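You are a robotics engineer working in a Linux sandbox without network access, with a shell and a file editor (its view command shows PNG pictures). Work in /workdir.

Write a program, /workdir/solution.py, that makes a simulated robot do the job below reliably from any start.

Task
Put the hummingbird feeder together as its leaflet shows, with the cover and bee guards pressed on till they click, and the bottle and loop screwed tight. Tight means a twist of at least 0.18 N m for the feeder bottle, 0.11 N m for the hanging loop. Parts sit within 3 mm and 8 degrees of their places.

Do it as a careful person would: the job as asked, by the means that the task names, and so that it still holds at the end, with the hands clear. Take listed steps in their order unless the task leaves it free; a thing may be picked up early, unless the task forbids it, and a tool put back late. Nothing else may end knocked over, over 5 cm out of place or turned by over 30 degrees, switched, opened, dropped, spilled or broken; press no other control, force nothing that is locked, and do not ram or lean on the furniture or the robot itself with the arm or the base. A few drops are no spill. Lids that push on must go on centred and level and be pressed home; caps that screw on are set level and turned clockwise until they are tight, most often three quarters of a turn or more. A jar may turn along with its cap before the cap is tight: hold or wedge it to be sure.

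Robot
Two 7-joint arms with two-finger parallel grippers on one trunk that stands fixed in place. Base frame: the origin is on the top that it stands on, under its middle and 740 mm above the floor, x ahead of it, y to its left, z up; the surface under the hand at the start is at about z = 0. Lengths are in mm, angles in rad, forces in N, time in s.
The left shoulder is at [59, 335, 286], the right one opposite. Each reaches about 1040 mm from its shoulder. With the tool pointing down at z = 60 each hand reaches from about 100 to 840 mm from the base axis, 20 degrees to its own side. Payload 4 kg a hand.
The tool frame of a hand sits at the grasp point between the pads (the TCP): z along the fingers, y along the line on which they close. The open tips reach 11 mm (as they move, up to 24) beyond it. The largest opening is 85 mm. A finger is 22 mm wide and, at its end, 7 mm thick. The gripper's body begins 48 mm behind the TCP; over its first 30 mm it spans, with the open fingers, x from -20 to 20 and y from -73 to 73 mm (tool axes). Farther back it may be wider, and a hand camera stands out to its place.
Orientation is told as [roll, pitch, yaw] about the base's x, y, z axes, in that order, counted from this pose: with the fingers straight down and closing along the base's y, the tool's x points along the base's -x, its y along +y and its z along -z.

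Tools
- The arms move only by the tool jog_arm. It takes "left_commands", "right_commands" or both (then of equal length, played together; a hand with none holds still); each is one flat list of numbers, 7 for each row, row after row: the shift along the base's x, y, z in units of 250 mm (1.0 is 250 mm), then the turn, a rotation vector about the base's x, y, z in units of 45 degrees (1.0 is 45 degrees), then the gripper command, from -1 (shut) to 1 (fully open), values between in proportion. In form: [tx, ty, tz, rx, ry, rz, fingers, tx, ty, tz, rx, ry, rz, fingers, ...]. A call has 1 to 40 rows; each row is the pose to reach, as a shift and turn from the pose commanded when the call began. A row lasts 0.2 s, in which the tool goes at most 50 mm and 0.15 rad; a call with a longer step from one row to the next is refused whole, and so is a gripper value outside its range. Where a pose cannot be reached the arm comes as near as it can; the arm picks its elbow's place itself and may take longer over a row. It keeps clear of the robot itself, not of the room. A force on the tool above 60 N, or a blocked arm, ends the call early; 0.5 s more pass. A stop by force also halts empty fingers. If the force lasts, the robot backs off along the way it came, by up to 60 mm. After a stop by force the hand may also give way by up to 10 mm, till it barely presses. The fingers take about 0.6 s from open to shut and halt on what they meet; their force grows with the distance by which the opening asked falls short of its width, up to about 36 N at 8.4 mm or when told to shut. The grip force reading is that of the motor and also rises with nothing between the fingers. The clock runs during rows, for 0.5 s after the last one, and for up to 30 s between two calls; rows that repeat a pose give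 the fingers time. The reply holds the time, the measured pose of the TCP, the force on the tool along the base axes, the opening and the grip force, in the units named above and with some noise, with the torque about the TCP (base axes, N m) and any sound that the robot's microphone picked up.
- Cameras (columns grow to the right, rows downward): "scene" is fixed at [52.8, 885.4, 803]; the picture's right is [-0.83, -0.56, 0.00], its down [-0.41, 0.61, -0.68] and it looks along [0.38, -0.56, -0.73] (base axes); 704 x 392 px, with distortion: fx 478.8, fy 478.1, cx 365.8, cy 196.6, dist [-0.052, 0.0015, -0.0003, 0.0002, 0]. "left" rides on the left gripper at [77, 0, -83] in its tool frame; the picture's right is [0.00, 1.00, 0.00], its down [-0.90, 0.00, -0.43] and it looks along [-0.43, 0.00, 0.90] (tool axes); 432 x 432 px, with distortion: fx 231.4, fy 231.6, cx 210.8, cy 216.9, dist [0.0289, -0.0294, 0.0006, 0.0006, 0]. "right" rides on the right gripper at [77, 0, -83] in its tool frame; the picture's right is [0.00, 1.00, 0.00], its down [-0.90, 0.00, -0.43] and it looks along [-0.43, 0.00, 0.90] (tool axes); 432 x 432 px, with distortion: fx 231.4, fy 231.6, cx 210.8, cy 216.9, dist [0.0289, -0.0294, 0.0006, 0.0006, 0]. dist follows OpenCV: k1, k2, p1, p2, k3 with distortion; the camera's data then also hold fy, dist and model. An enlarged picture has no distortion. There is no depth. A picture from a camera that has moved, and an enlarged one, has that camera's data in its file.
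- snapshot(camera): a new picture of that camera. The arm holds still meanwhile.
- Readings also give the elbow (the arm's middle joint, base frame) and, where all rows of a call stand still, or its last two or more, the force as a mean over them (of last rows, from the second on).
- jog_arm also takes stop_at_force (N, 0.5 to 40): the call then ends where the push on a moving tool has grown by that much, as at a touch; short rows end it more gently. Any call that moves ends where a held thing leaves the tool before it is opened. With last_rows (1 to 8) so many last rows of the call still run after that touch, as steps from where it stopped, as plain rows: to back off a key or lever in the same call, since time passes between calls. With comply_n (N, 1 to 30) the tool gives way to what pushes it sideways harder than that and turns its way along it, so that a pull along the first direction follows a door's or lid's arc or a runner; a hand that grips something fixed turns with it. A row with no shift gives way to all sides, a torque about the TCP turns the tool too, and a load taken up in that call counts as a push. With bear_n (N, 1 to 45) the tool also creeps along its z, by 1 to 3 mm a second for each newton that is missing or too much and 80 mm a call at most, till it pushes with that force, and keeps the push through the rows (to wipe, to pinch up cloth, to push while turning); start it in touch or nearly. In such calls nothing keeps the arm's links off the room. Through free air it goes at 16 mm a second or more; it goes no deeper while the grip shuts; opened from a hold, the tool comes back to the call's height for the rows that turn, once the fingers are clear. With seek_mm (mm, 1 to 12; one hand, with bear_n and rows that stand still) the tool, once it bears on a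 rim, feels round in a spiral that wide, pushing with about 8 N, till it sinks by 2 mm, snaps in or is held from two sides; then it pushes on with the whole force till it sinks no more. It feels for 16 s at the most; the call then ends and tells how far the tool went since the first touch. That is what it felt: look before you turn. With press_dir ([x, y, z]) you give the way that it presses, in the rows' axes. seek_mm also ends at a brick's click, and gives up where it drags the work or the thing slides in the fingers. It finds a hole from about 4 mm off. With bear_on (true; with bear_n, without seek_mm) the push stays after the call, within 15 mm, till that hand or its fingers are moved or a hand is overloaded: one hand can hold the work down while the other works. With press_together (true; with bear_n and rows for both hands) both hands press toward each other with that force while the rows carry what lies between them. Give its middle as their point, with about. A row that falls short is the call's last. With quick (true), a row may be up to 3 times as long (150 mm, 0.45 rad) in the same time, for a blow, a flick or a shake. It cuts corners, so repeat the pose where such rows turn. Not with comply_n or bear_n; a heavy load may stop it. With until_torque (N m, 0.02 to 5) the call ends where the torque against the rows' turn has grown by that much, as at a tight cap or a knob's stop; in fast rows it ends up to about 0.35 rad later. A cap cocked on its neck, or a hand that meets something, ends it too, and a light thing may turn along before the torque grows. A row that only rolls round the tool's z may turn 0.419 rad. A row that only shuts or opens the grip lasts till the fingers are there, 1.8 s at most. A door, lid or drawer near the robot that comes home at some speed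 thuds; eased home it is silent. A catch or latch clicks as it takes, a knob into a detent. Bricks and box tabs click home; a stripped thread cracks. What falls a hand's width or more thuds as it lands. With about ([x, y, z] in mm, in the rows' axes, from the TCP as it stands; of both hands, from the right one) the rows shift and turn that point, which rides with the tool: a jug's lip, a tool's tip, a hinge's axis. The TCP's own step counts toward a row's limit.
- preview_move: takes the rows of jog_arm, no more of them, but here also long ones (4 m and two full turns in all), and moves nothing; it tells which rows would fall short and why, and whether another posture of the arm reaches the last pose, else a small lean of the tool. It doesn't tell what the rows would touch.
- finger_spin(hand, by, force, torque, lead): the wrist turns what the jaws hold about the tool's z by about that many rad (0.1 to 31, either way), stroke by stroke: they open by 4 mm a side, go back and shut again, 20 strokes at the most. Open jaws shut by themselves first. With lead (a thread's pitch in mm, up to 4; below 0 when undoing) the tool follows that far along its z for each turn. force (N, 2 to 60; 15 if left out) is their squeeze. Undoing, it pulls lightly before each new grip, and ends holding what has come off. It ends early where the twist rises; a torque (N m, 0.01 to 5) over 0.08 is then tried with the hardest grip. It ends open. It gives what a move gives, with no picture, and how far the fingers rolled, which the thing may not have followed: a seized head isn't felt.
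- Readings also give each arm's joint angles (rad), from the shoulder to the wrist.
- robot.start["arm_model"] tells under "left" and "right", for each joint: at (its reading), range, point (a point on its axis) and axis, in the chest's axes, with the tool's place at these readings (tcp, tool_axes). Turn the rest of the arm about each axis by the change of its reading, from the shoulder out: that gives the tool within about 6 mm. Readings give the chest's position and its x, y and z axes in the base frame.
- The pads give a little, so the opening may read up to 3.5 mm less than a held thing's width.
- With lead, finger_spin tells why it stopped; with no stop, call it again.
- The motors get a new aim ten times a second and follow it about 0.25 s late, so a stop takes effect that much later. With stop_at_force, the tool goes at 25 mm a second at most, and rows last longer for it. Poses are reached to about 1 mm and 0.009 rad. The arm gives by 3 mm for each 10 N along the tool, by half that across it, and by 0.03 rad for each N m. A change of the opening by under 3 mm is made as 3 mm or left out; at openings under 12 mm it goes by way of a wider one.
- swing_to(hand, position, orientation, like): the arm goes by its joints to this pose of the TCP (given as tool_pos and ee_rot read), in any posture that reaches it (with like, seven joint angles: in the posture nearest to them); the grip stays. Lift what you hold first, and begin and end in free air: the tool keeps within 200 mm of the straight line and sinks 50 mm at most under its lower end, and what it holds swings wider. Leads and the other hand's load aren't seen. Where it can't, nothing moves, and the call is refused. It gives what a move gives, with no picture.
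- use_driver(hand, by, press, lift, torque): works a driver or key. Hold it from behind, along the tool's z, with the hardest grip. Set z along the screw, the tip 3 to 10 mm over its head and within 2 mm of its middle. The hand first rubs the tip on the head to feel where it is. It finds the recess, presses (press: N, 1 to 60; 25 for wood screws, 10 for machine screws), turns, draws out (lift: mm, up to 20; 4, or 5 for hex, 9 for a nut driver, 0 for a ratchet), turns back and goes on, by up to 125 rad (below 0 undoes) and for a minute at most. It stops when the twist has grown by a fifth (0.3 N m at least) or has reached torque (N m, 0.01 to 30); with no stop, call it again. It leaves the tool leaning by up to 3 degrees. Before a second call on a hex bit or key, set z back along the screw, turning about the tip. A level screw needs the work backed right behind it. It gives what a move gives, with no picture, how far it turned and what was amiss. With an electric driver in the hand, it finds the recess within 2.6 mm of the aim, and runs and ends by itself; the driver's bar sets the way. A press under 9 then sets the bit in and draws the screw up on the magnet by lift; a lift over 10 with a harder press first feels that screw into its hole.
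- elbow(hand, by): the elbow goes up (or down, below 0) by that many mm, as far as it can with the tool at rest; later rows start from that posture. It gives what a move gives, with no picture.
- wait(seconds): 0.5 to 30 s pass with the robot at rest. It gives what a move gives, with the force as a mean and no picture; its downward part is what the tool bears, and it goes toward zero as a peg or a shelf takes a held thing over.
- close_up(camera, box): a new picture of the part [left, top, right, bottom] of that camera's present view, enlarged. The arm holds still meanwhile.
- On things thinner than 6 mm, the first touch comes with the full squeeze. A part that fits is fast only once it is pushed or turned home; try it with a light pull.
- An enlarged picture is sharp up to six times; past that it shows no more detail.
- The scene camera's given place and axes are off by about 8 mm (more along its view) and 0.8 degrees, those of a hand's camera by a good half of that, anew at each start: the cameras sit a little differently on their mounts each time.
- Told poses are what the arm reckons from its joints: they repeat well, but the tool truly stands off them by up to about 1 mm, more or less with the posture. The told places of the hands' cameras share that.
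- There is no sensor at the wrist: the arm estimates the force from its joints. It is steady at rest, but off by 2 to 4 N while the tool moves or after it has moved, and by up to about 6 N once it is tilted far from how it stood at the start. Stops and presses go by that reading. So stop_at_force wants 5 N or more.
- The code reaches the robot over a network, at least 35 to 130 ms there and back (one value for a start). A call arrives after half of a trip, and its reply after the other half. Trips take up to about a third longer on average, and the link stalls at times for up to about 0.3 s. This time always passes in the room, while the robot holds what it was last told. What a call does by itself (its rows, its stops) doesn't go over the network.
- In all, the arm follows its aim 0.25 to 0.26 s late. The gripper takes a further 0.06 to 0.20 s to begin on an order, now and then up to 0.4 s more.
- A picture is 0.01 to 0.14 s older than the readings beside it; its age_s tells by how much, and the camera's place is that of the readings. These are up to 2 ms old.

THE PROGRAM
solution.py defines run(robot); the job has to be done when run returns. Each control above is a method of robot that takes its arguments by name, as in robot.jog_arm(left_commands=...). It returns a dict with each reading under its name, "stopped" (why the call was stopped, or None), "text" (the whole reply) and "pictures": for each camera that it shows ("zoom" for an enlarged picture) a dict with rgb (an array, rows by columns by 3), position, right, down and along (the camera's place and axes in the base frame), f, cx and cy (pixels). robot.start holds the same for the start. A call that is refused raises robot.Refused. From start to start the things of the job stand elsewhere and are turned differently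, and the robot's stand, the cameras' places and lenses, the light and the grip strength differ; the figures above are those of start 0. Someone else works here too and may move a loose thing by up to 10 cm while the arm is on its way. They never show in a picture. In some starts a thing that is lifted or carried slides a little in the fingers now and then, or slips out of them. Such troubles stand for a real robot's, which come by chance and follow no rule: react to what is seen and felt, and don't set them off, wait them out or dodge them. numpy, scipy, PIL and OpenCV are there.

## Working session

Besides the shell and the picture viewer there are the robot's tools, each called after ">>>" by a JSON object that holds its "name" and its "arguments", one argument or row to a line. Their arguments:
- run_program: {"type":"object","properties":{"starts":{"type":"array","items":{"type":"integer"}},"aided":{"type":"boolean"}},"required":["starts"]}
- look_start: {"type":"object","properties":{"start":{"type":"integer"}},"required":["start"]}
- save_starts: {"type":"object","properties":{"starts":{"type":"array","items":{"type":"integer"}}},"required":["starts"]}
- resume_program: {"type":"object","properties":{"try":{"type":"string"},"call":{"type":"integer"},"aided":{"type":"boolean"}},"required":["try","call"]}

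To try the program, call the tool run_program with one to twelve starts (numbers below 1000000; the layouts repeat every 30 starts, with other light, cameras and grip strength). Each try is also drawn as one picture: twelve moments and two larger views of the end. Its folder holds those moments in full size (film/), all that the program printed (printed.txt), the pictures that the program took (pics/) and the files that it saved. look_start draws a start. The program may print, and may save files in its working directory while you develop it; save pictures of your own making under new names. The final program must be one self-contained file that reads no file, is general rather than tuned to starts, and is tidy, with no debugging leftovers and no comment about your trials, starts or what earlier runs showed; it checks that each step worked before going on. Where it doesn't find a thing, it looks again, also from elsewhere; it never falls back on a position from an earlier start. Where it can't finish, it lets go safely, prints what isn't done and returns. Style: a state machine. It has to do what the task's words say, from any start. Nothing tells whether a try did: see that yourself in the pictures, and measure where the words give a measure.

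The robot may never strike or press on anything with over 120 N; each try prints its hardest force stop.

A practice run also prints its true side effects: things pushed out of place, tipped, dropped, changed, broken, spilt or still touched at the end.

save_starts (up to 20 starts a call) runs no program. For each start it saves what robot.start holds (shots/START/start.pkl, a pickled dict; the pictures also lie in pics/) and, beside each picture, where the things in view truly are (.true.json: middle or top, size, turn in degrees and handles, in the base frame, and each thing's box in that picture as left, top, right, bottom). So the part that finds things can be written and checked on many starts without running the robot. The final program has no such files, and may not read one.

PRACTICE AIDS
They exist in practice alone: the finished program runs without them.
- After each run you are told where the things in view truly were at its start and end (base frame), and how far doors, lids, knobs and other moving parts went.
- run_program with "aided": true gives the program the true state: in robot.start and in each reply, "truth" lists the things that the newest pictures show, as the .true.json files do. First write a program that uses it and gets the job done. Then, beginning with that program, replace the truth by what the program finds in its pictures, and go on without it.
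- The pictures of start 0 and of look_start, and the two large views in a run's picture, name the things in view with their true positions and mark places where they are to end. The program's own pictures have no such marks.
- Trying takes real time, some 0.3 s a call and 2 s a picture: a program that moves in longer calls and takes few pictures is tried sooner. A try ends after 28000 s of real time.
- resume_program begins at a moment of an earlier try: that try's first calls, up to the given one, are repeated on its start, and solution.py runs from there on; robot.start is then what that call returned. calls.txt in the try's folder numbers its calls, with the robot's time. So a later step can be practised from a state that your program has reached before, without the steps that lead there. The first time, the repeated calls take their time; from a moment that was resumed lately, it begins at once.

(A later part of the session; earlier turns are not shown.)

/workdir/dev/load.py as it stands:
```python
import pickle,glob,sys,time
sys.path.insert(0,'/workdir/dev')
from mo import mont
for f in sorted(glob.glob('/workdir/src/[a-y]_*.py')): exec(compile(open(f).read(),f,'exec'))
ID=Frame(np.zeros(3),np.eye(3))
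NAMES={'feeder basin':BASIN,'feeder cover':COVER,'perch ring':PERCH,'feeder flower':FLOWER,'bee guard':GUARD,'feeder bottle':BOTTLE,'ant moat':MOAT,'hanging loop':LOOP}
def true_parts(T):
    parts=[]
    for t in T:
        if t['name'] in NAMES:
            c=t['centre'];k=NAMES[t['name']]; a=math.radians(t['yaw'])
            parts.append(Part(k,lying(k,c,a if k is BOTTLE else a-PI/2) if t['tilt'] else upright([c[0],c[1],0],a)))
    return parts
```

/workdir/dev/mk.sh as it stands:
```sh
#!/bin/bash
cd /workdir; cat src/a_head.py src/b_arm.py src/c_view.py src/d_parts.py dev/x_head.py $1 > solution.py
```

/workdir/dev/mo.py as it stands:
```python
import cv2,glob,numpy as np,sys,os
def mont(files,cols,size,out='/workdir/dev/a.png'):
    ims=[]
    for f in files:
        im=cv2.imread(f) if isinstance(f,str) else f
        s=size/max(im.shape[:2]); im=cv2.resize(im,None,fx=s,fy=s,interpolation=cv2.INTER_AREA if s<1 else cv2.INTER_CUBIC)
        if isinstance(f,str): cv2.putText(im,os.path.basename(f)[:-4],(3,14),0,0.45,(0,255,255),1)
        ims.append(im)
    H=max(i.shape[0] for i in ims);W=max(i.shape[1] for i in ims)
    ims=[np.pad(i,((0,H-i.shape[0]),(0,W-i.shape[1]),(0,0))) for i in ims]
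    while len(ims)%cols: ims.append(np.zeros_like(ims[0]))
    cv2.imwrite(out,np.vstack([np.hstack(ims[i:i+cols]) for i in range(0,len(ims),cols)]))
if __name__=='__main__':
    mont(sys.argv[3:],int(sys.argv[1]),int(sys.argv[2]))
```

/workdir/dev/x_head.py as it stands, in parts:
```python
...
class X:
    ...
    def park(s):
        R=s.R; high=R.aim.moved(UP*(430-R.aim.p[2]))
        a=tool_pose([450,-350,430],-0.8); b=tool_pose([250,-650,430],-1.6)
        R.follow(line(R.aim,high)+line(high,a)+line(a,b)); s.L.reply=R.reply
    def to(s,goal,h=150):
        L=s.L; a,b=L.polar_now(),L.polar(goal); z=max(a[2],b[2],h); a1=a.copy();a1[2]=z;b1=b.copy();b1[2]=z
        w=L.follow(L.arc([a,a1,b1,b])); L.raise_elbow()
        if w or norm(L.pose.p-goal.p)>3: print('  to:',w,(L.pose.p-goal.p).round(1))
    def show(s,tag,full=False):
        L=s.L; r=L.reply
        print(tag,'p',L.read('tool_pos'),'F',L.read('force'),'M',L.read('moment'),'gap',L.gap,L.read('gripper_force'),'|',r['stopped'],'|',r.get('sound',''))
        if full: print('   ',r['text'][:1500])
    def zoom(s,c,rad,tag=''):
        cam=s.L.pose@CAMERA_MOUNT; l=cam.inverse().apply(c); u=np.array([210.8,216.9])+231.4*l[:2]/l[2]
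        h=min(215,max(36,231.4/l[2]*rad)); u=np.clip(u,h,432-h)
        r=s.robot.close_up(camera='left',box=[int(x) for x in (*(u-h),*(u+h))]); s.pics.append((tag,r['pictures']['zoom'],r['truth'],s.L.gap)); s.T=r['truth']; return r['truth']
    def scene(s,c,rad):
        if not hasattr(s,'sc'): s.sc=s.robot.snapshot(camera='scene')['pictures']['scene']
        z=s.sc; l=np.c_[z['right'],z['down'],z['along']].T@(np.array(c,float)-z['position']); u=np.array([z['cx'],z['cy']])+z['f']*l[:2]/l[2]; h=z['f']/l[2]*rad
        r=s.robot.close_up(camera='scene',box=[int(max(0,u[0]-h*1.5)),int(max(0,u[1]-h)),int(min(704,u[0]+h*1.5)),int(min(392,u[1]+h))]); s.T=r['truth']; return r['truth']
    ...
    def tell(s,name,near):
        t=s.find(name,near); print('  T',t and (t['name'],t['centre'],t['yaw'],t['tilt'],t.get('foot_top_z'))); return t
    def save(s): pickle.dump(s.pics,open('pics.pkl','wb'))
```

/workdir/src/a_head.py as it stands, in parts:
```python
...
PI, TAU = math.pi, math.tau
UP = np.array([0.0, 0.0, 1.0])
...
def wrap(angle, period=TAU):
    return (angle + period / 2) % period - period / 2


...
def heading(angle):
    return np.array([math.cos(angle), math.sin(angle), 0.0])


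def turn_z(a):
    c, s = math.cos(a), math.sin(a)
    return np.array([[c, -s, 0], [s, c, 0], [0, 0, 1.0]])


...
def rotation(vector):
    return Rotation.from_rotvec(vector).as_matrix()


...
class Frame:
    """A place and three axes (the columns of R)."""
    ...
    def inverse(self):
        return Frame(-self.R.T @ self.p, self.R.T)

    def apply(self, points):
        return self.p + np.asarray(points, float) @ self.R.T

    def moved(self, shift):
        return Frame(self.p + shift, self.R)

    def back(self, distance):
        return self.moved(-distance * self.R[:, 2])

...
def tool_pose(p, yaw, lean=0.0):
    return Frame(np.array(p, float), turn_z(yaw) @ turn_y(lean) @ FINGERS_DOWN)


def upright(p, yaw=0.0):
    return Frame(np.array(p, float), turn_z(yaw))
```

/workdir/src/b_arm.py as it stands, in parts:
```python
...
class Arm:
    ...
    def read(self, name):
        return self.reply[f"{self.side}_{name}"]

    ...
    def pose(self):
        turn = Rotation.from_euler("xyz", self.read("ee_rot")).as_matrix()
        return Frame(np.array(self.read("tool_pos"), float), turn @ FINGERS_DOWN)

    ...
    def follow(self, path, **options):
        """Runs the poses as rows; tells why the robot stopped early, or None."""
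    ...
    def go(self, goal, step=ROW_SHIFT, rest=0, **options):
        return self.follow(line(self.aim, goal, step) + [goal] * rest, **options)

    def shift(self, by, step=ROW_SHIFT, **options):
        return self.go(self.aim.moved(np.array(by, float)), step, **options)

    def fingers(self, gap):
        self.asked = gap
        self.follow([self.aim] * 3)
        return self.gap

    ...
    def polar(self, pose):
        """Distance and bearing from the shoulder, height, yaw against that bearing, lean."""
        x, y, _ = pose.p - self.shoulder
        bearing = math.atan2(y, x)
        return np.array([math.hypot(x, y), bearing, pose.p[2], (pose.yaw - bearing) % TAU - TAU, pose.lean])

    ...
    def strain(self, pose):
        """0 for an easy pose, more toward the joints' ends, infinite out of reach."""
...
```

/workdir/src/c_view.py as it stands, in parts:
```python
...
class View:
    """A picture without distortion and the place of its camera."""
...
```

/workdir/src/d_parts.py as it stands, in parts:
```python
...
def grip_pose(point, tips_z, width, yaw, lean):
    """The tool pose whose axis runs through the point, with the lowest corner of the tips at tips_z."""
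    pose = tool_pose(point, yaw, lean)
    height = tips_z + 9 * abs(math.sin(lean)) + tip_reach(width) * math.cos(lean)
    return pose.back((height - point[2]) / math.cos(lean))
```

```bash
cd /workdir; tail -3 runs/010_start0/calls.txt; cat > dev/x3.py <<'EOF'
def heard(L): return [l for l in L.reply['text'].split('\n') if not l.startswith(('left','right','chest','t:'))]
def run(robot):
    x=X(robot); L=x.L; S=np.array([402,80,0.]); L.asked=62
    c=np.array([263,168,0.]); yaw=math.radians(-84-90); lean=-0.15
    g=grip_pose(c+UP*20,16,48,yaw,lean); print(L.strain(g))
    x.to(g.back(100),200); x.zoom(c+UP*10,90,'perch'); t=x.tell('perch ring',c)
    L.go(g.back(25)); L.go(g,step=5,stop_at_force=8); x.show('down'); L.fingers(0); x.show('grip'); L.shift([0,0,100]); x.zoom(c+UP*110,90,'perch held'); x.tell('perch ring',c)
    g2=Frame(S,turn_z(math.radians(-9)))@Frame(-c,np.eye(3))@g
    x.to(g2.moved(UP*45),150); x.zoom(S+UP*50,90,'perch over'); t=x.tell('perch ring',S)
    d=np.r_[S[:2]-t['centre'][:2],0]; g2=g2.moved(d)
    L.go(g2.moved(UP*5),step=2,stop_at_force=6); x.show('touch'); print('drop',L.pose.p[2]-g.p[2]); x.scene(S+UP*30,90); x.tell('perch ring',S)
    L.fingers(54); L.shift([0,0,80]); x.zoom(S+UP*30,90,'perch on'); x.tell('perch ring',S); x.tell('feeder cover',S)
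    fl=[np.array(p+[0.]) for p in ([408,285],[542,130],[521,35],[351,486])]
    for k,c in enumerate(fl):
        a=math.radians(-93+90*k); P=S+39*heading(a); yaw=wrap(a+PI,PI)-PI
        y0=L.polar(upright(c))[1]-PI; L.asked=44
        g=grip_pose(c+UP*5,4,28,y0,0)
        x.to(g.back(60),150); x.zoom(c+UP*5,30,'flower'); t=x.tell('feeder flower',c); c=np.r_[t['centre'][:2],0]; g=grip_pose(c+UP*5,4,28,y0,0)
        L.go(g.back(20)); L.go(g,step=5,stop_at_force=8); L.fingers(0); x.show('grip'); L.shift([0,0,60]); x.zoom(c+UP*65,30,'flower held'); x.tell('feeder flower',c)
        g2=grip_pose(P+UP*5,4,28,yaw,0)
        x.to(g2.moved(UP*50),150); x.zoom(P+UP*50,35,'flower over'); t=x.tell('feeder flower',P)
        g2=g2.moved(np.r_[P[:2]-t['centre'][:2],0])
        L.go(g2.moved(UP*20),step=2,stop_at_force=6); x.show('touch'); print('drop',L.pose.p[2]-g.p[2]); x.zoom(P+UP*35,35,'flower down'); x.tell('feeder flower',P)
        L.fingers(36); L.shift([0,0,60]); x.zoom(P+UP*35,35,'flower on'); x.tell('feeder flower',P)
    gl=[np.array(p+[0.]) for p in ([382,170],[496,330],[406,386],[406,542])]
    for k,c in enumerate(gl):
        a=math.radians(-93+90*k); P=S+39*heading(a); yaw=wrap(a+PI,PI)-PI
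        y0=-PI; L.asked=31
        g=grip_pose(c+UP*5,5,15,y0,0)
        x.to(g.back(60),150); x.zoom(c+UP*5,20,'guard'); t=x.tell('bee guard',c); c=np.r_[t['centre'][:2],0]; g=grip_pose(c+UP*5,5,15,y0,0)
        L.go(g.back(20)); L.go(g,step=5,stop_at_force=8); L.fingers(0); x.show('grip'); L.shift([0,0,60]); x.zoom(c+UP*65,20,'guard held'); x.tell('bee guard',c)
        g2=grip_pose(P+UP*5,5,15,yaw,0)
        x.to(g2.moved(UP*50),150); x.zoom(P+UP*50,25,'guard over'); t=x.tell('bee guard',P)
        g2=g2.moved(np.r_[P[:2]-t['centre'][:2],0])
        L.go(g2.moved(UP*20),step=2,stop_at_force=6); x.show('touch'); print('drop',L.pose.p[2]-g.p[2],heard(L)); x.zoom(P+UP*35,25,'guard down'); x.tell('bee guard',P)
        if k%2:
            L.fingers(24); L.shift([0,0,30]); L.fingers(0); L.shift([0,0,-15]); L.shift([0,0,-20],step=2,stop_at_force=6); x.show('touch')
        for n in (10,15,20,30):
            L.follow([L.aim]*4,bear_n=n); L.aim=L.pose; x.show('bear%d'%n); print(heard(L))
            if heard(L): break
        if not k%2: L.fingers(24)
        L.shift([0,0,60]); x.zoom(P+UP*35,35,'guard on'); x.tell('bee guard',P)
    x.save()
EOF
dev/mk.sh dev/x3.py
```

```text
38 57.6 s jog_arm
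39 57.7 s close_up
40 57.7 s close_up
```

>>> {"name": "resume_program", "arguments": {
  "try": "010_start0",
  "call": 25,
  "aided": true
}}

```text
start 0: the program ran to its end; ended at 277 s after 154 calls; force stops 0; side effects: fountain medium was pushed out of place; feeder perch is still touched; picture: runs/011_start0/film.png
truly, at the start (base frame, mm): feeder basin middle [289.0, 342.0, 12.0], turned -92.0 degrees; perch ring middle [263.0, 168.0, 12.0], turned -84.0 degrees; feeder flower middle [351.0, 486.0, 5.0], turned -149.0 degrees; feeder flower middle [408.0, 285.0, 5.0], turned -116.0 degrees; feeder flower middle [521.0, 35.0, 5.0], turned 140.0 degrees; feeder flower middle [542.0, 130.0, 5.0], turned 59.0 degrees; ant moat middle [479.0, 519.0, 11.0], turned -110.0 degrees; feeder cover middle [196.0, 485.0, 17.0], turned -93.0 degrees; bee guard middle [406.0, 542.0, 7.0], turned 133.0 degrees; bee guard middle [406.0, 386.0, 7.0], turned -103.0 degrees; bee guard middle [496.0, 330.0, 7.0], turned 160.0 degrees; bee guard middle [382.0, 170.0, 7.0], turned -14.0 degrees; feeder bottle middle [407.0, 631.0, 28.0], turned 27.0 degrees; hanging loop middle [461.0, 219.0, 10.0], turned 10.0 degrees; feeder leaflet middle [634.0, 460.0, 133.0], turned -90.0 degrees; sealing ring middle [385.0, -20.0, 5.0], turned -90.0 degrees
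truly, at the end (base frame, mm): feeder basin middle [333.0, 122.0, 12.0], turned -95.0 degrees; perch ring middle [361.0, 84.0, 109.0], turned -105.0 degrees; feeder flower middle [351.0, 486.0, 5.0], turned -149.0 degrees; feeder flower middle [408.0, 285.0, 5.0], turned -116.0 degrees; feeder flower middle [521.0, 35.0, 5.0], turned 140.0 degrees; feeder flower middle [542.0, 130.0, 5.0], turned 59.0 degrees; ant moat middle [512.0, 510.0, 24.0], turned -154.0 degrees; feeder cover middle [334.0, 123.0, 35.0], turned -101.0 degrees; bee guard middle [409.0, 544.0, 7.0], turned 134.0 degrees; bee guard middle [406.0, 386.0, 7.0], turned -103.0 degrees; bee guard middle [496.0, 330.0, 7.0], turned 160.0 degrees; bee guard middle [382.0, 170.0, 7.0], turned -14.0 degrees; feeder bottle middle [407.0, 631.0, 28.0], turned 27.0 degrees; hanging loop middle [460.0, 215.0, 8.0], turned 6.0 degrees; sealing ring middle [385.0, -21.0, 5.0], turned -90.0 degrees; fountain bowl middle [265.0, -85.0, 14.0], turned -90.0 degrees
 [405.8, 386.4, 29.6] F [0.0, 0.7, -0.1] M [-0.02, 0.06, 0.31] gap 48.8 33.6 | None | 
  T ('bee guard', [406.0, 386.0, 7.0], -103.0, 0, [0.0, 14.0])
  T ('bee guard', [382.0, 170.0, 7.0], -14.0, 0, [0.0, 14.0])
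touch p [416.7, 88.6, 62.4] F [-0.1, 1.2, 1.9] M [-0.09, 0.13, -0.1] gap 48.8 33.5 | stopped in row 21 (left hand): the force on the tool changed by as much as was asked; the commanded pose now lies on the row's line, as far along as the tool got | 
drop 32.96918360780042 ["stopped in row 21 (left hand): the force on the tool changed by as much as was asked; the commanded pose now lies on the row's line, as far along as the tool got"]
  T ('bee guard', [382.0, 170.0, 7.0], -14.0, 0, [0.0, 14.0])
bear10 p [416.9, 88.5, 60.1] F [0.6, 0.7, 7.7] M [0.01, 0.49, 0.08] gap 49.2 34.4 | None | 
[]
bear15 p [417.9, 87.6, 52.0] F [1.2, -0.3, 6.7] M [0.11, 0.55, 0.27] gap 49.2 34.7 | None | 
[]
bear20 p [418.4, 87.6, 48.5] F [-0.6, 1.3, 20.9] M [0.07, 0.88, 0.23] gap 49.2 34.8 | None | 
[]
bear30 p [420.7, 86.8, 46.6] F [1.2, 2.0, 26.5] M [0.16, 1.07, 0.12] gap 49.6 35.0 | None | 
[]
  T ('bee guard', [382.0, 170.0, 7.0], -14.0, 0, [0.0, 14.0])
  T ('bee guard', [409.0, 544.0, 7.0], 134.0, 0, [0.0, 14.0])
grip p [411.0, 548.8, 53.7] F [0.9, 0.1, 0.8] M [-0.01, -0.1, 0.02] gap 39.2 20.4 | None | 
  T ('bee guard', [409.0, 544.0, 7.0], 134.0, 0, [0.0, 14.0])
  to: None [ 0.8 -3.   4.6]
  T ('bee guard', [382.0, 170.0, 7.0], -14.0, 0, [0.0, 14.0])
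touch p [360.4, 72.3, 78.0] F [0.5, 1.1, 5.8] M [0.01, 0.2, 0.15] gap 39.2 24.2 | stopped in row 6 (left hand): the force on the tool changed by as much as was asked; the commanded pose now lies on the row's line, as far along as the tool got | 
drop 48.56918360780042 ["stopped in row 6 (left hand): the force on the tool changed by as much as was asked; the commanded pose now lies on the row's line, as far along as the tool got"]
  T ('bee guard', [382.0, 170.0, 7.0], -14.0, 0, [0.0, 14.0])
touch p [360.2, 73.4, 70.2] F [0.7, 0.5, 1.7] M [-0.15, 0.1, 0.27] gap 37.6 18.6 | None | 
bear10 p [360.0, 73.2, 62.0] F [1.4, -0.4, 1.0] M [0.08, 0.31, 0.27] gap 37.6 18.2 | None | 
[]
bear15 p [360.4, 74.4, 56.1] F [0.5, 3.3, 15.9] M [-0.1, 0.4, 0.15] gap 37.6 17.8 | None | 
[]
bear20 p [360.9, 74.8, 55.6] F [0.0, 4.6, 19.2] M [-0.09, 0.52, 0.13] gap 37.6 19.0 | None | 
[]
bear30 p [361.9, 78.4, 51.5] F [0.1, 12.3, 26.6] M [-0.11, 0.46, -0.1] gap 40.0 22.9 | None | 
[]
  T ('bee guard', [382.0, 170.0, 7.0], -14.0, 0, [0.0, 14.0])
```

```bash
cd /workdir; head -22 runs/011_start0/printed.txt | cut -c1-170; sed -n 20,32p runs/010_start0/calls.txt | tr '\n' ';'
```

```text
0.0
  T ('perch ring', [263.0, 168.0, 12.0], -84.0, 0, [0.0, 24.0])
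down p [265.3, 168.0, 38.3] F [1.3, 1.0, -0.4] M [-0.18, 0.09, 0.23] gap 62.0 0.0 | None | 
grip p [265.3, 167.9, 38.3] F [1.3, 1.1, -0.1] M [-0.15, 0.11, 0.23] gap 48.8 35.6 | None | 
  T ('perch ring', [263.0, 168.0, 112.0], -84.0, 0, [100.0, 124.0])
  T ('perch ring', [402.0, 80.0, 56.0], -93.0, 0, [44.0, 69.0])
touch p [404.8, 79.7, 53.4] F [0.8, 0.4, 0.3] M [-0.02, 0.13, 0.2] gap 48.8 35.5 | stopped in row 18 (left hand): the force on the tool changed by as much as was asked; t
drop 15.089923398653283
  T ('perch ring', [402.0, 80.0, 27.0], -93.0, 0, [15.0, 40.0])
  T ('perch ring', [402.0, 79.0, 109.0], -93.0, 1, [95.0, 122.0])
  T ('feeder cover', [402.0, 79.0, 116.0], -93.0, 0, [99.0, 132.0])
  T ('feeder flower', [408.0, 285.0, 5.0], -116.0, 0, [0.0, 10.0])
grip p [407.9, 284.9, 48.2] F [-0.9, -0.1, -0.6] M [0.05, -0.12, 0.1] gap 49.2 34.2 | None | 
  T ('feeder flower', [408.0, 285.0, 5.0], -116.0, 0, [0.0, 10.0])
  T ('feeder flower', [521.0, 35.0, 5.0], 140.0, 0, [0.0, 10.0])
touch p [340.0, 44.6, 64.7] F [0.3, 0.0, 0.0] M [-0.02, -0.04, 0.11] gap 49.2 34.6 | stopped in row 33 (left hand): the force on the tool changed by as much as was asked;
drop 36.939277614978195
  T ('feeder flower', [521.0, 35.0, 5.0], 140.0, 0, [0.0, 10.0])
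  T ('feeder flower', [521.0, 35.0, 5.0], 140.0, 0, [0.0, 10.0])
  T ('feeder flower', [542.0, 130.0, 5.0], 59.0, 0, [0.0, 10.0])
grip p [541.6, 130.0, 35.0] F [0.9, -0.1, 0.2] M [0.11, 0.13, 0.15] gap 48.8 34.7 | None | 
  T ('feeder flower', [542.0, 130.0, 5.0], 59.0, 0, [0.0, 10.0])
20 37.7 s jog_arm;21 37.8 s close_up;22 38.5 s jog_arm;23 40.8 s jog_arm;24 40.8 s snapshot;25 40.9 s close_up;26 42.3 s jog_arm;27 43.2 s jog_arm;28 43.3 s close_up;29 44.4 s jog_arm;30 46.8 s jog_arm;31 48.1 s jog_arm;32 49.5 s jog_arm;
```

View /workdir/runs/011_start0/film.png

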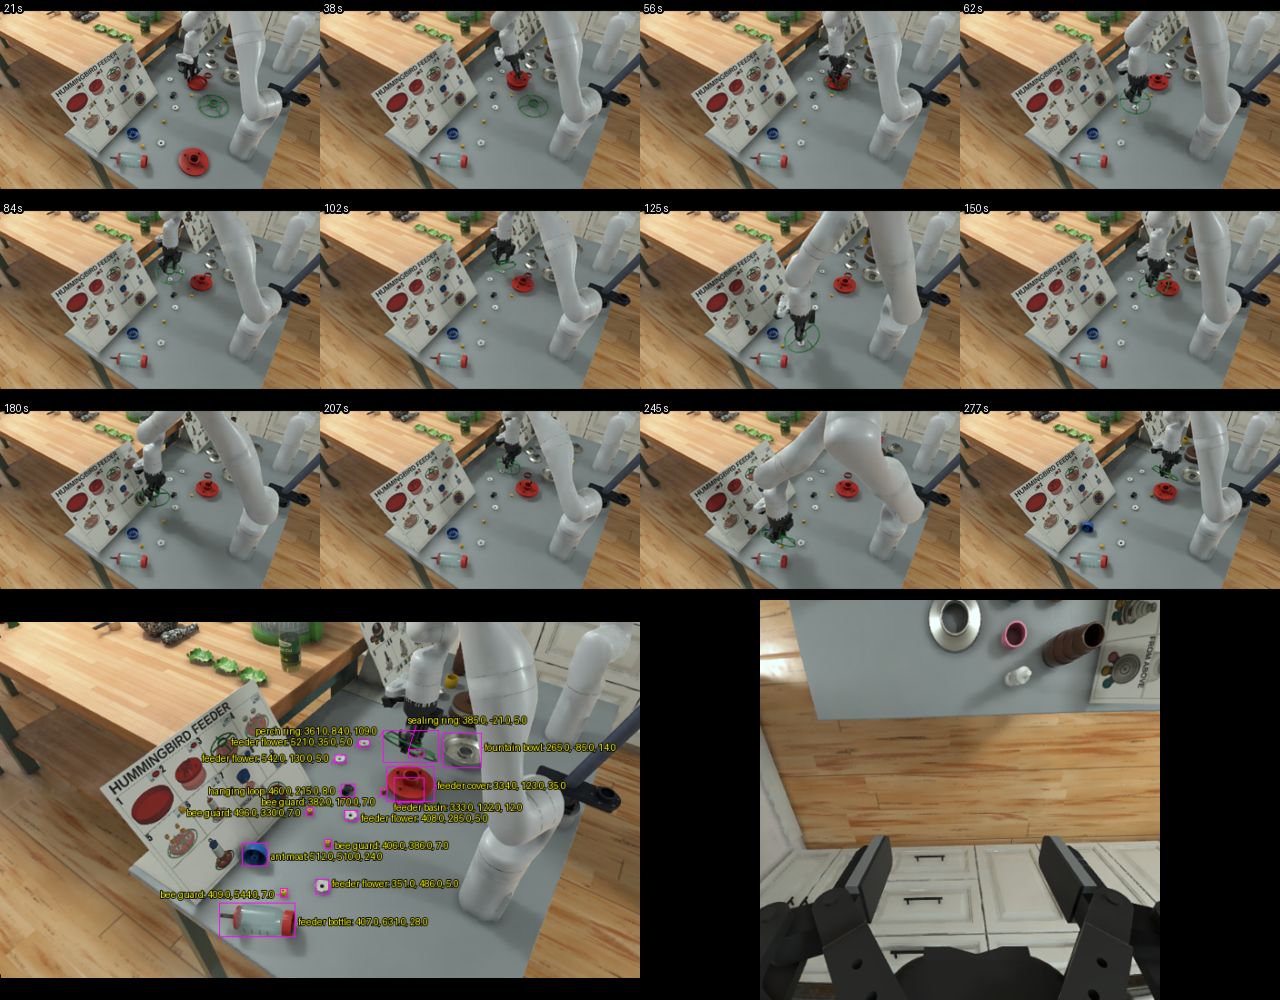

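```bash
cd /workdir; cat > dev/x4.py <<'EOF'
def run(robot):
    x=X(robot); L=x.L; x.park(); x.T=robot.start['truth']
    c=np.array([382,170,14.]); B=L.polar(upright(c))[1]
    for tw in (-0.7,-2.0,-3.2,-4.4,-5.6):
        for off,h in (([0,0],50),([50,30],90),([30,-40],170)):
            pose=tool_pose(c+UP*h,B+tw); pose=pose.moved(-pose.R@[*off,0])
            if L.strain(pose)<9: x.to(pose,0); x.zoom(c,12,'cal')
    def views(name,c,rad,h,vs):
        c=np.array(c,float); B=L.polar(upright(c))[1]
        for tw,lean in vs:
            pose=tool_pose(c+UP*h,B+tw,lean); pose=pose.moved(turn_z(B+tw)@[-(h*math.tan(0.44-lean))*0.4,0,0]*-1)
            if L.strain(pose)<9: x.to(pose,h+c[2]+30); x.zoom(c,rad,name)
            else: print('skip',name,tw,lean)
    V=[(-PI,0),(-2,0),(-4.3,0),(-PI,-0.45)]
    views('guard',[382,170,7],14,45,V)
    views('flower',[408,285,5],22,50,V)
    views('loop',[461,219,10],30,50,[(-PI,0.2),(-1.7,0),(-4.7,0),(-1,-0.4)])
    views('perch',[263,168,12],85,110,V); views('hub',[263,168,19],34,60,V)
    views('basin',[289,342,12],66,90,V)
    views('cover',[196,485,17],70,90,[(-PI,-0.2),(-2.3,-0.2),(-4,-0.2),(-PI,-0.5)]); views('neck',[196,485,22],46,60,[(-PI,-0.3),(-2.3,-0.3),(-PI,-0.6)])
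    views('moat',[479,519,11],36,60,[(-1.5,0),(-0.6,0),(-4.7,0),(-0.6,-0.4)])
    views('bottle',[407,631,28],85,120,[(-1.5,0),(-PI,0),(-4.7,0),(-0.6,-0.3)])
    views('collar',[407-60*.89,631-60*.454,28],40,60,[(-0.4,-0.5),(-1.6,0)])
    views('cap',[407+55*.89,631+55*.454,28],36,60,[(-PI,-0.4),(-1.6,0)])
    x.save()
EOF
dev/mk.sh dev/x4.py
```

```text
(no output)
```

>>> {"name": "run_program", "arguments": {
  "starts": [0],
  "aided": true
}}

```text
start 0: the program ran to its end; ended at 218 s after 118 calls; force stops 0; side effects: none; picture: runs/012_start0/film.png
truly, at the start (base frame, mm): feeder basin middle [289.0, 342.0, 12.0], turned -92.0 degrees; perch ring middle [263.0, 168.0, 12.0], turned -84.0 degrees; feeder flower middle [351.0, 486.0, 5.0], turned -149.0 degrees; feeder flower middle [408.0, 285.0, 5.0], turned -116.0 degrees; feeder flower middle [521.0, 35.0, 5.0], turned 140.0 degrees; feeder flower middle [542.0, 130.0, 5.0], turned 59.0 degrees; ant moat middle [479.0, 519.0, 11.0], turned -110.0 degrees; feeder cover middle [196.0, 485.0, 17.0], turned -93.0 degrees; bee guard middle [406.0, 542.0, 7.0], turned 133.0 degrees; bee guard middle [406.0, 386.0, 7.0], turned -103.0 degrees; bee guard middle [496.0, 330.0, 7.0], turned 160.0 degrees; bee guard middle [382.0, 170.0, 7.0], turned -14.0 degrees; feeder bottle middle [407.0, 631.0, 28.0], turned 27.0 degrees; hanging loop middle [461.0, 219.0, 10.0], turned 10.0 degrees; feeder leaflet middle [634.0, 460.0, 133.0], turned -90.0 degrees; sealing ring middle [385.0, -20.0, 5.0], turned -90.0 degrees
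truly, at the end (base frame, mm): feeder basin middle [289.0, 342.0, 12.0], turned -92.0 degrees; perch ring middle [263.0, 168.0, 12.0], turned -84.0 degrees; feeder flower middle [351.0, 486.0, 5.0], turned -149.0 degrees; feeder flower middle [408.0, 285.0, 5.0], turned -116.0 degrees; feeder flower middle [521.0, 35.0, 5.0], turned 140.0 degrees; feeder flower middle [542.0, 130.0, 5.0], turned 59.0 degrees; ant moat middle [479.0, 519.0, 11.0], turned -110.0 degrees; feeder cover middle [196.0, 485.0, 17.0], turned -93.0 degrees; bee guard middle [406.0, 542.0, 7.0], turned 133.0 degrees; bee guard middle [406.0, 386.0, 7.0], turned -103.0 degrees; bee guard middle [496.0, 330.0, 7.0], turned 160.0 degrees; bee guard middle [382.0, 170.0, 7.0], turned -14.0 degrees; feeder bottle middle [407.0, 631.0, 28.0], turned 27.0 degrees; hanging loop middle [461.0, 219.0, 10.0], turned 10.0 degrees; feeder leaflet middle [634.0, 460.0, 133.0], turned -90.0 degrees
skip basin -3.141592653589793 0
```

```bash
cd /workdir; cat > dev/t3.py <<'EOF'
exec(open('/workdir/dev/load.py').read())
def hole(v):
    im=v.rgb.astype(float)
    y=ndimage.gaussian_filter(im[...,0]-im[...,2],1); m=y>0.55*np.percentile(y,99.5)
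    l,n=ndimage.label(ndimage.binary_fill_holes(m)&~m); k=np.argmax(np.bincount(l.ravel())[1:])+1
    r,c=ndimage.center_of_mass(l==k); return np.array([c,r])
def solve(pics,c0,prior=True):
    obs=[]
    for z in pics:
        v=View(z,ID); obs.append((v.told,(hole(v)-v.centre)/v.f))
    def res(x):
        E=Frame(x[:3],rotation(x[3:6])); o=[]
        for t,ray in obs:
            d=(t@E).inverse().apply([x[6],x[7],14]); o+=list(d[:2]-ray*d[2])
        return np.r_[o,x[:3]/4*0.15*prior,x[3:6]/0.007*0.15*prior]
    s=optimize.least_squares(res,np.r_[np.zeros(6),c0[:2]]); 
    cov=np.linalg.inv(s.jac.T@s.jac)*0.15**2
    print('cal',len(obs),s.x.round(3),np.std(s.fun[:-6]).round(3),np.sqrt(np.diag(cov)).round(3))
    return Frame(s.x[:3],rotation(s.x[3:6]))
P=pickle.load(open('runs/012_start0/pics.pkl','rb'))
E=solve([p[1] for p in P if p[0]=='cal'],[382,170])
if __name__=='__main__':
    solve([p[1] for p in P if p[0]=='cal'],[382,170],False)
    pickle.dump((E.p,E.R),open('dev/E0.pkl','wb'))
    Q=[p for p in P if p[0]!='cal']; print([(i,p[0]) for i,p in enumerate(P) if p[0]!='cal'])
    mont([p[1]['rgb'][...,::-1].copy() for p in Q[:20]],5,380)
EOF
python3 dev/t3.py
```

```text
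cal 15 [-6.52700e+00  8.60000e-01 -1.62000e-01 -3.00000e-03  4.00000e-03
  3.00000e-03  3.81609e+02  1.71008e+02] 0.139 [0.218 0.267 0.25  0.001 0.001 0.001 0.039 0.039]
cal 15 [-6.55600e+00  8.48000e-01 -1.85000e-01 -3.00000e-03  4.00000e-03
  3.00000e-03  3.81609e+02  1.71008e+02] 0.139 [0.223 0.278 0.254 0.001 0.001 0.001 0.039 0.039]
[(15, 'guard'), (16, 'guard'), (17, 'guard'), (18, 'guard'), (19, 'flower'), (20, 'flower'), (21, 'flower'), (22, 'flower'), (23, 'loop'), (24, 'loop'), (25, 'loop'), (26, 'loop'), (27, 'perch'), (28, 'perch'), (29, 'perch'), (30, 'perch'), (31, 'hub'), (32, 'hub'), (33, 'hub'), (34, 'hub'), (35, 'basin'), (36, 'basin'), (37, 'basin'), (38, 'cover'), (39, 'cover'), (40, 'cover'), (41, 'cover'), (42, 'neck'), (43, 'neck'), (44, 'neck'), (45, 'moat'), (46, 'moat'), (47, 'moat'), (48, 'moat'), (49, 'bottle'), (50, 'bottle'), (51, 'bottle'), (52, 'bottle'), (53, 'collar'), (54, 'collar'), (55, 'cap'), (56, 'cap')]
```

View /workdir/dev/a.png

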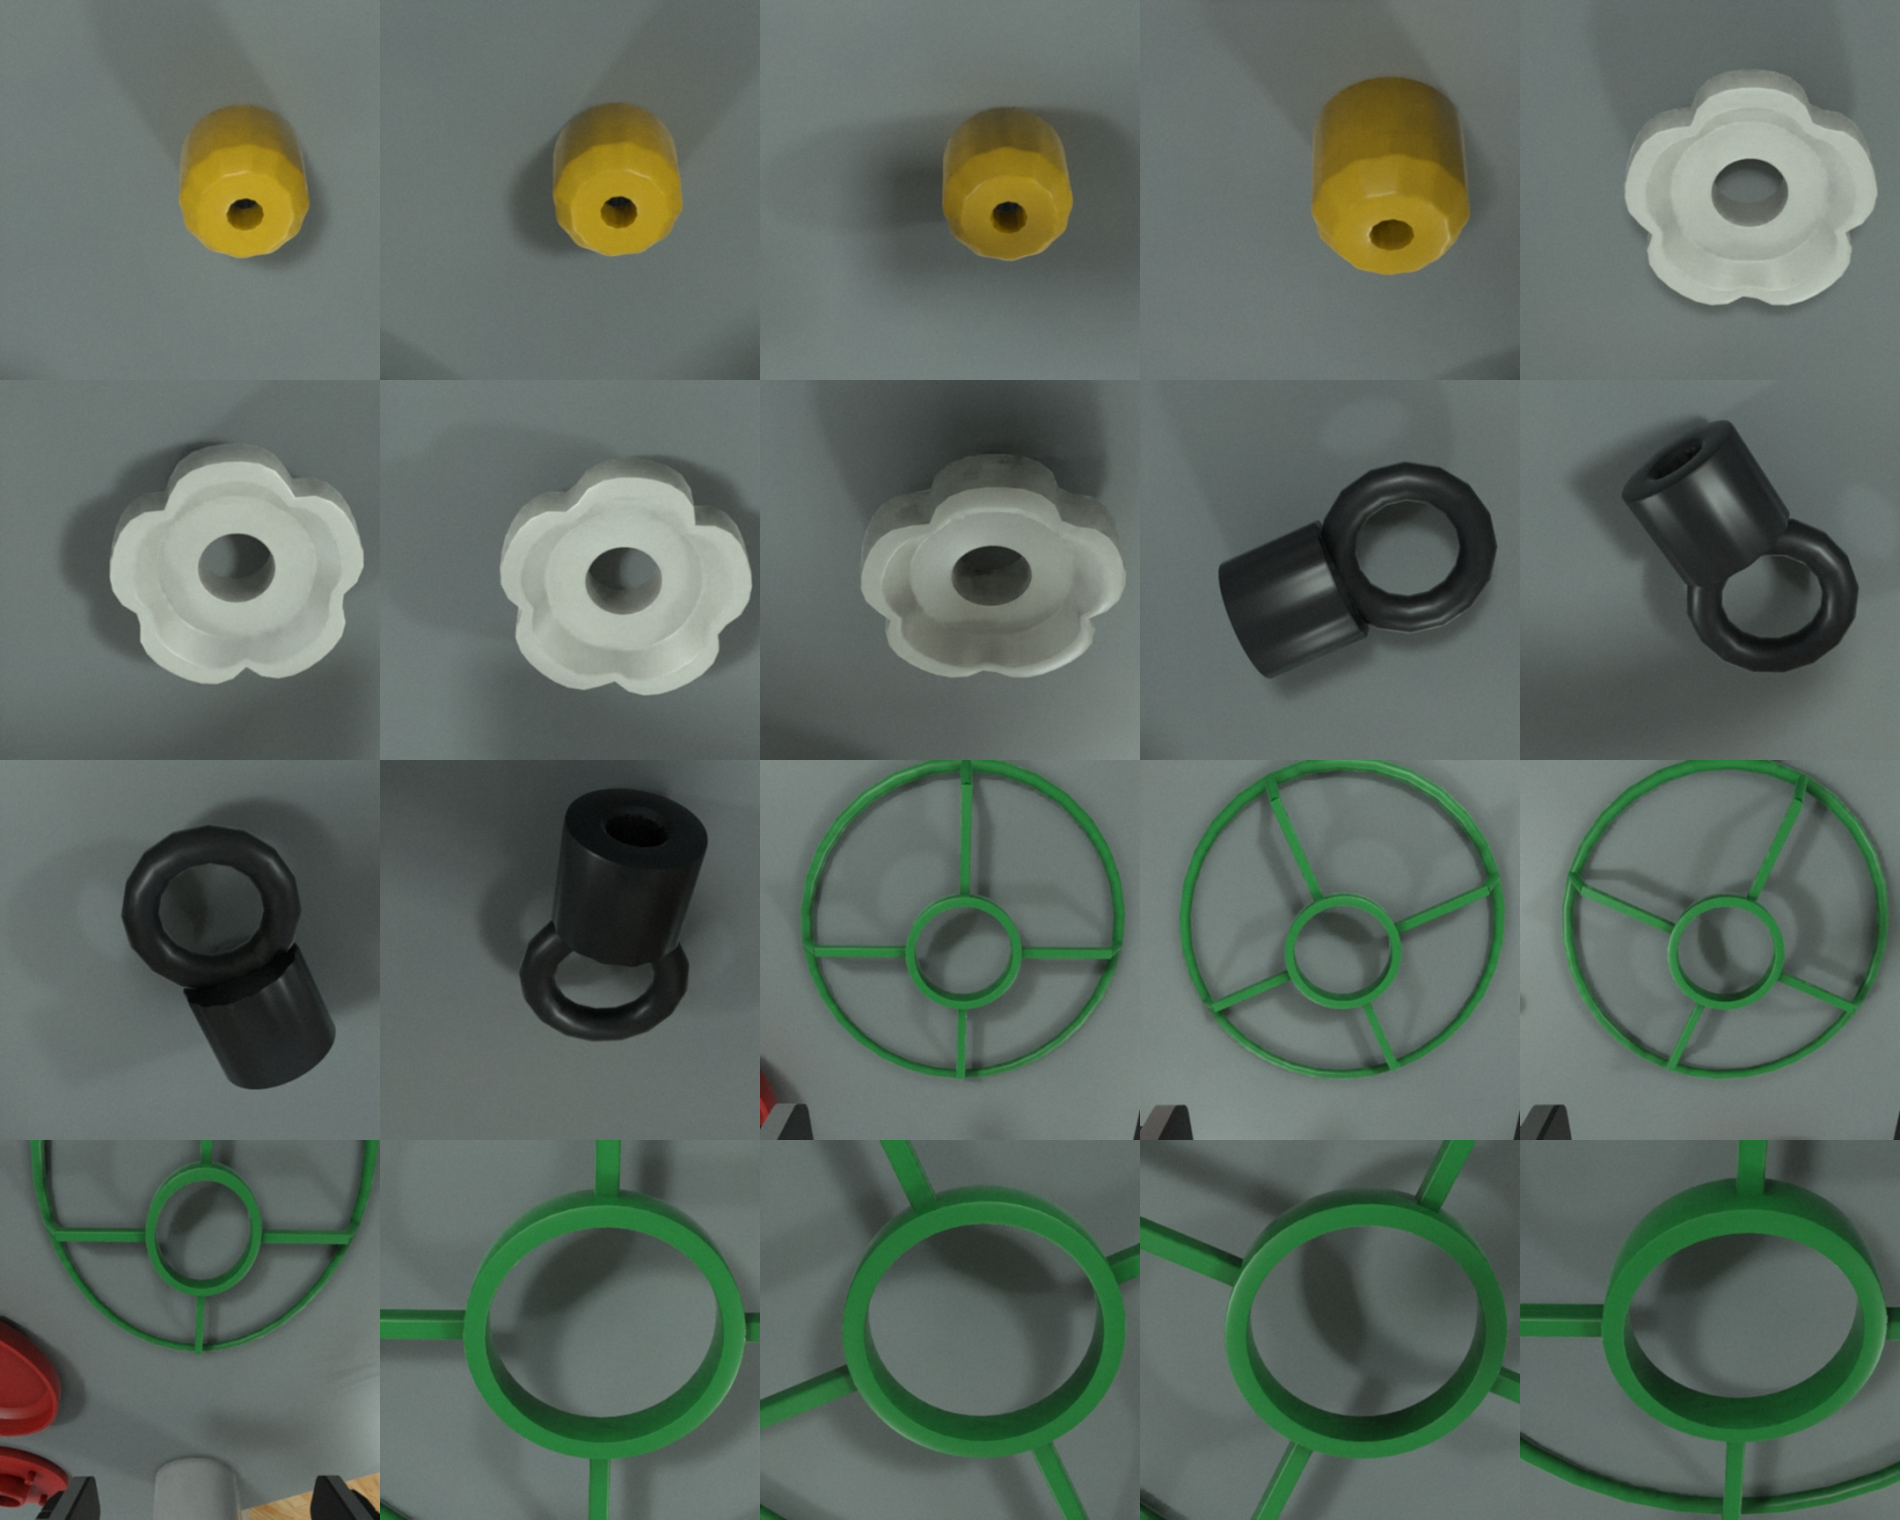

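```bash
cd /workdir; python3 -c "
exec(open('/workdir/dev/load.py').read())
P=pickle.load(open('runs/012_start0/pics.pkl','rb'))
mont([P[i][1]['rgb'][...,::-1].copy() for i in (35,37,38,41,42,44,45,48,49,52,53,54,55,56,43)],5,380)"
```

```text
(no output)
```

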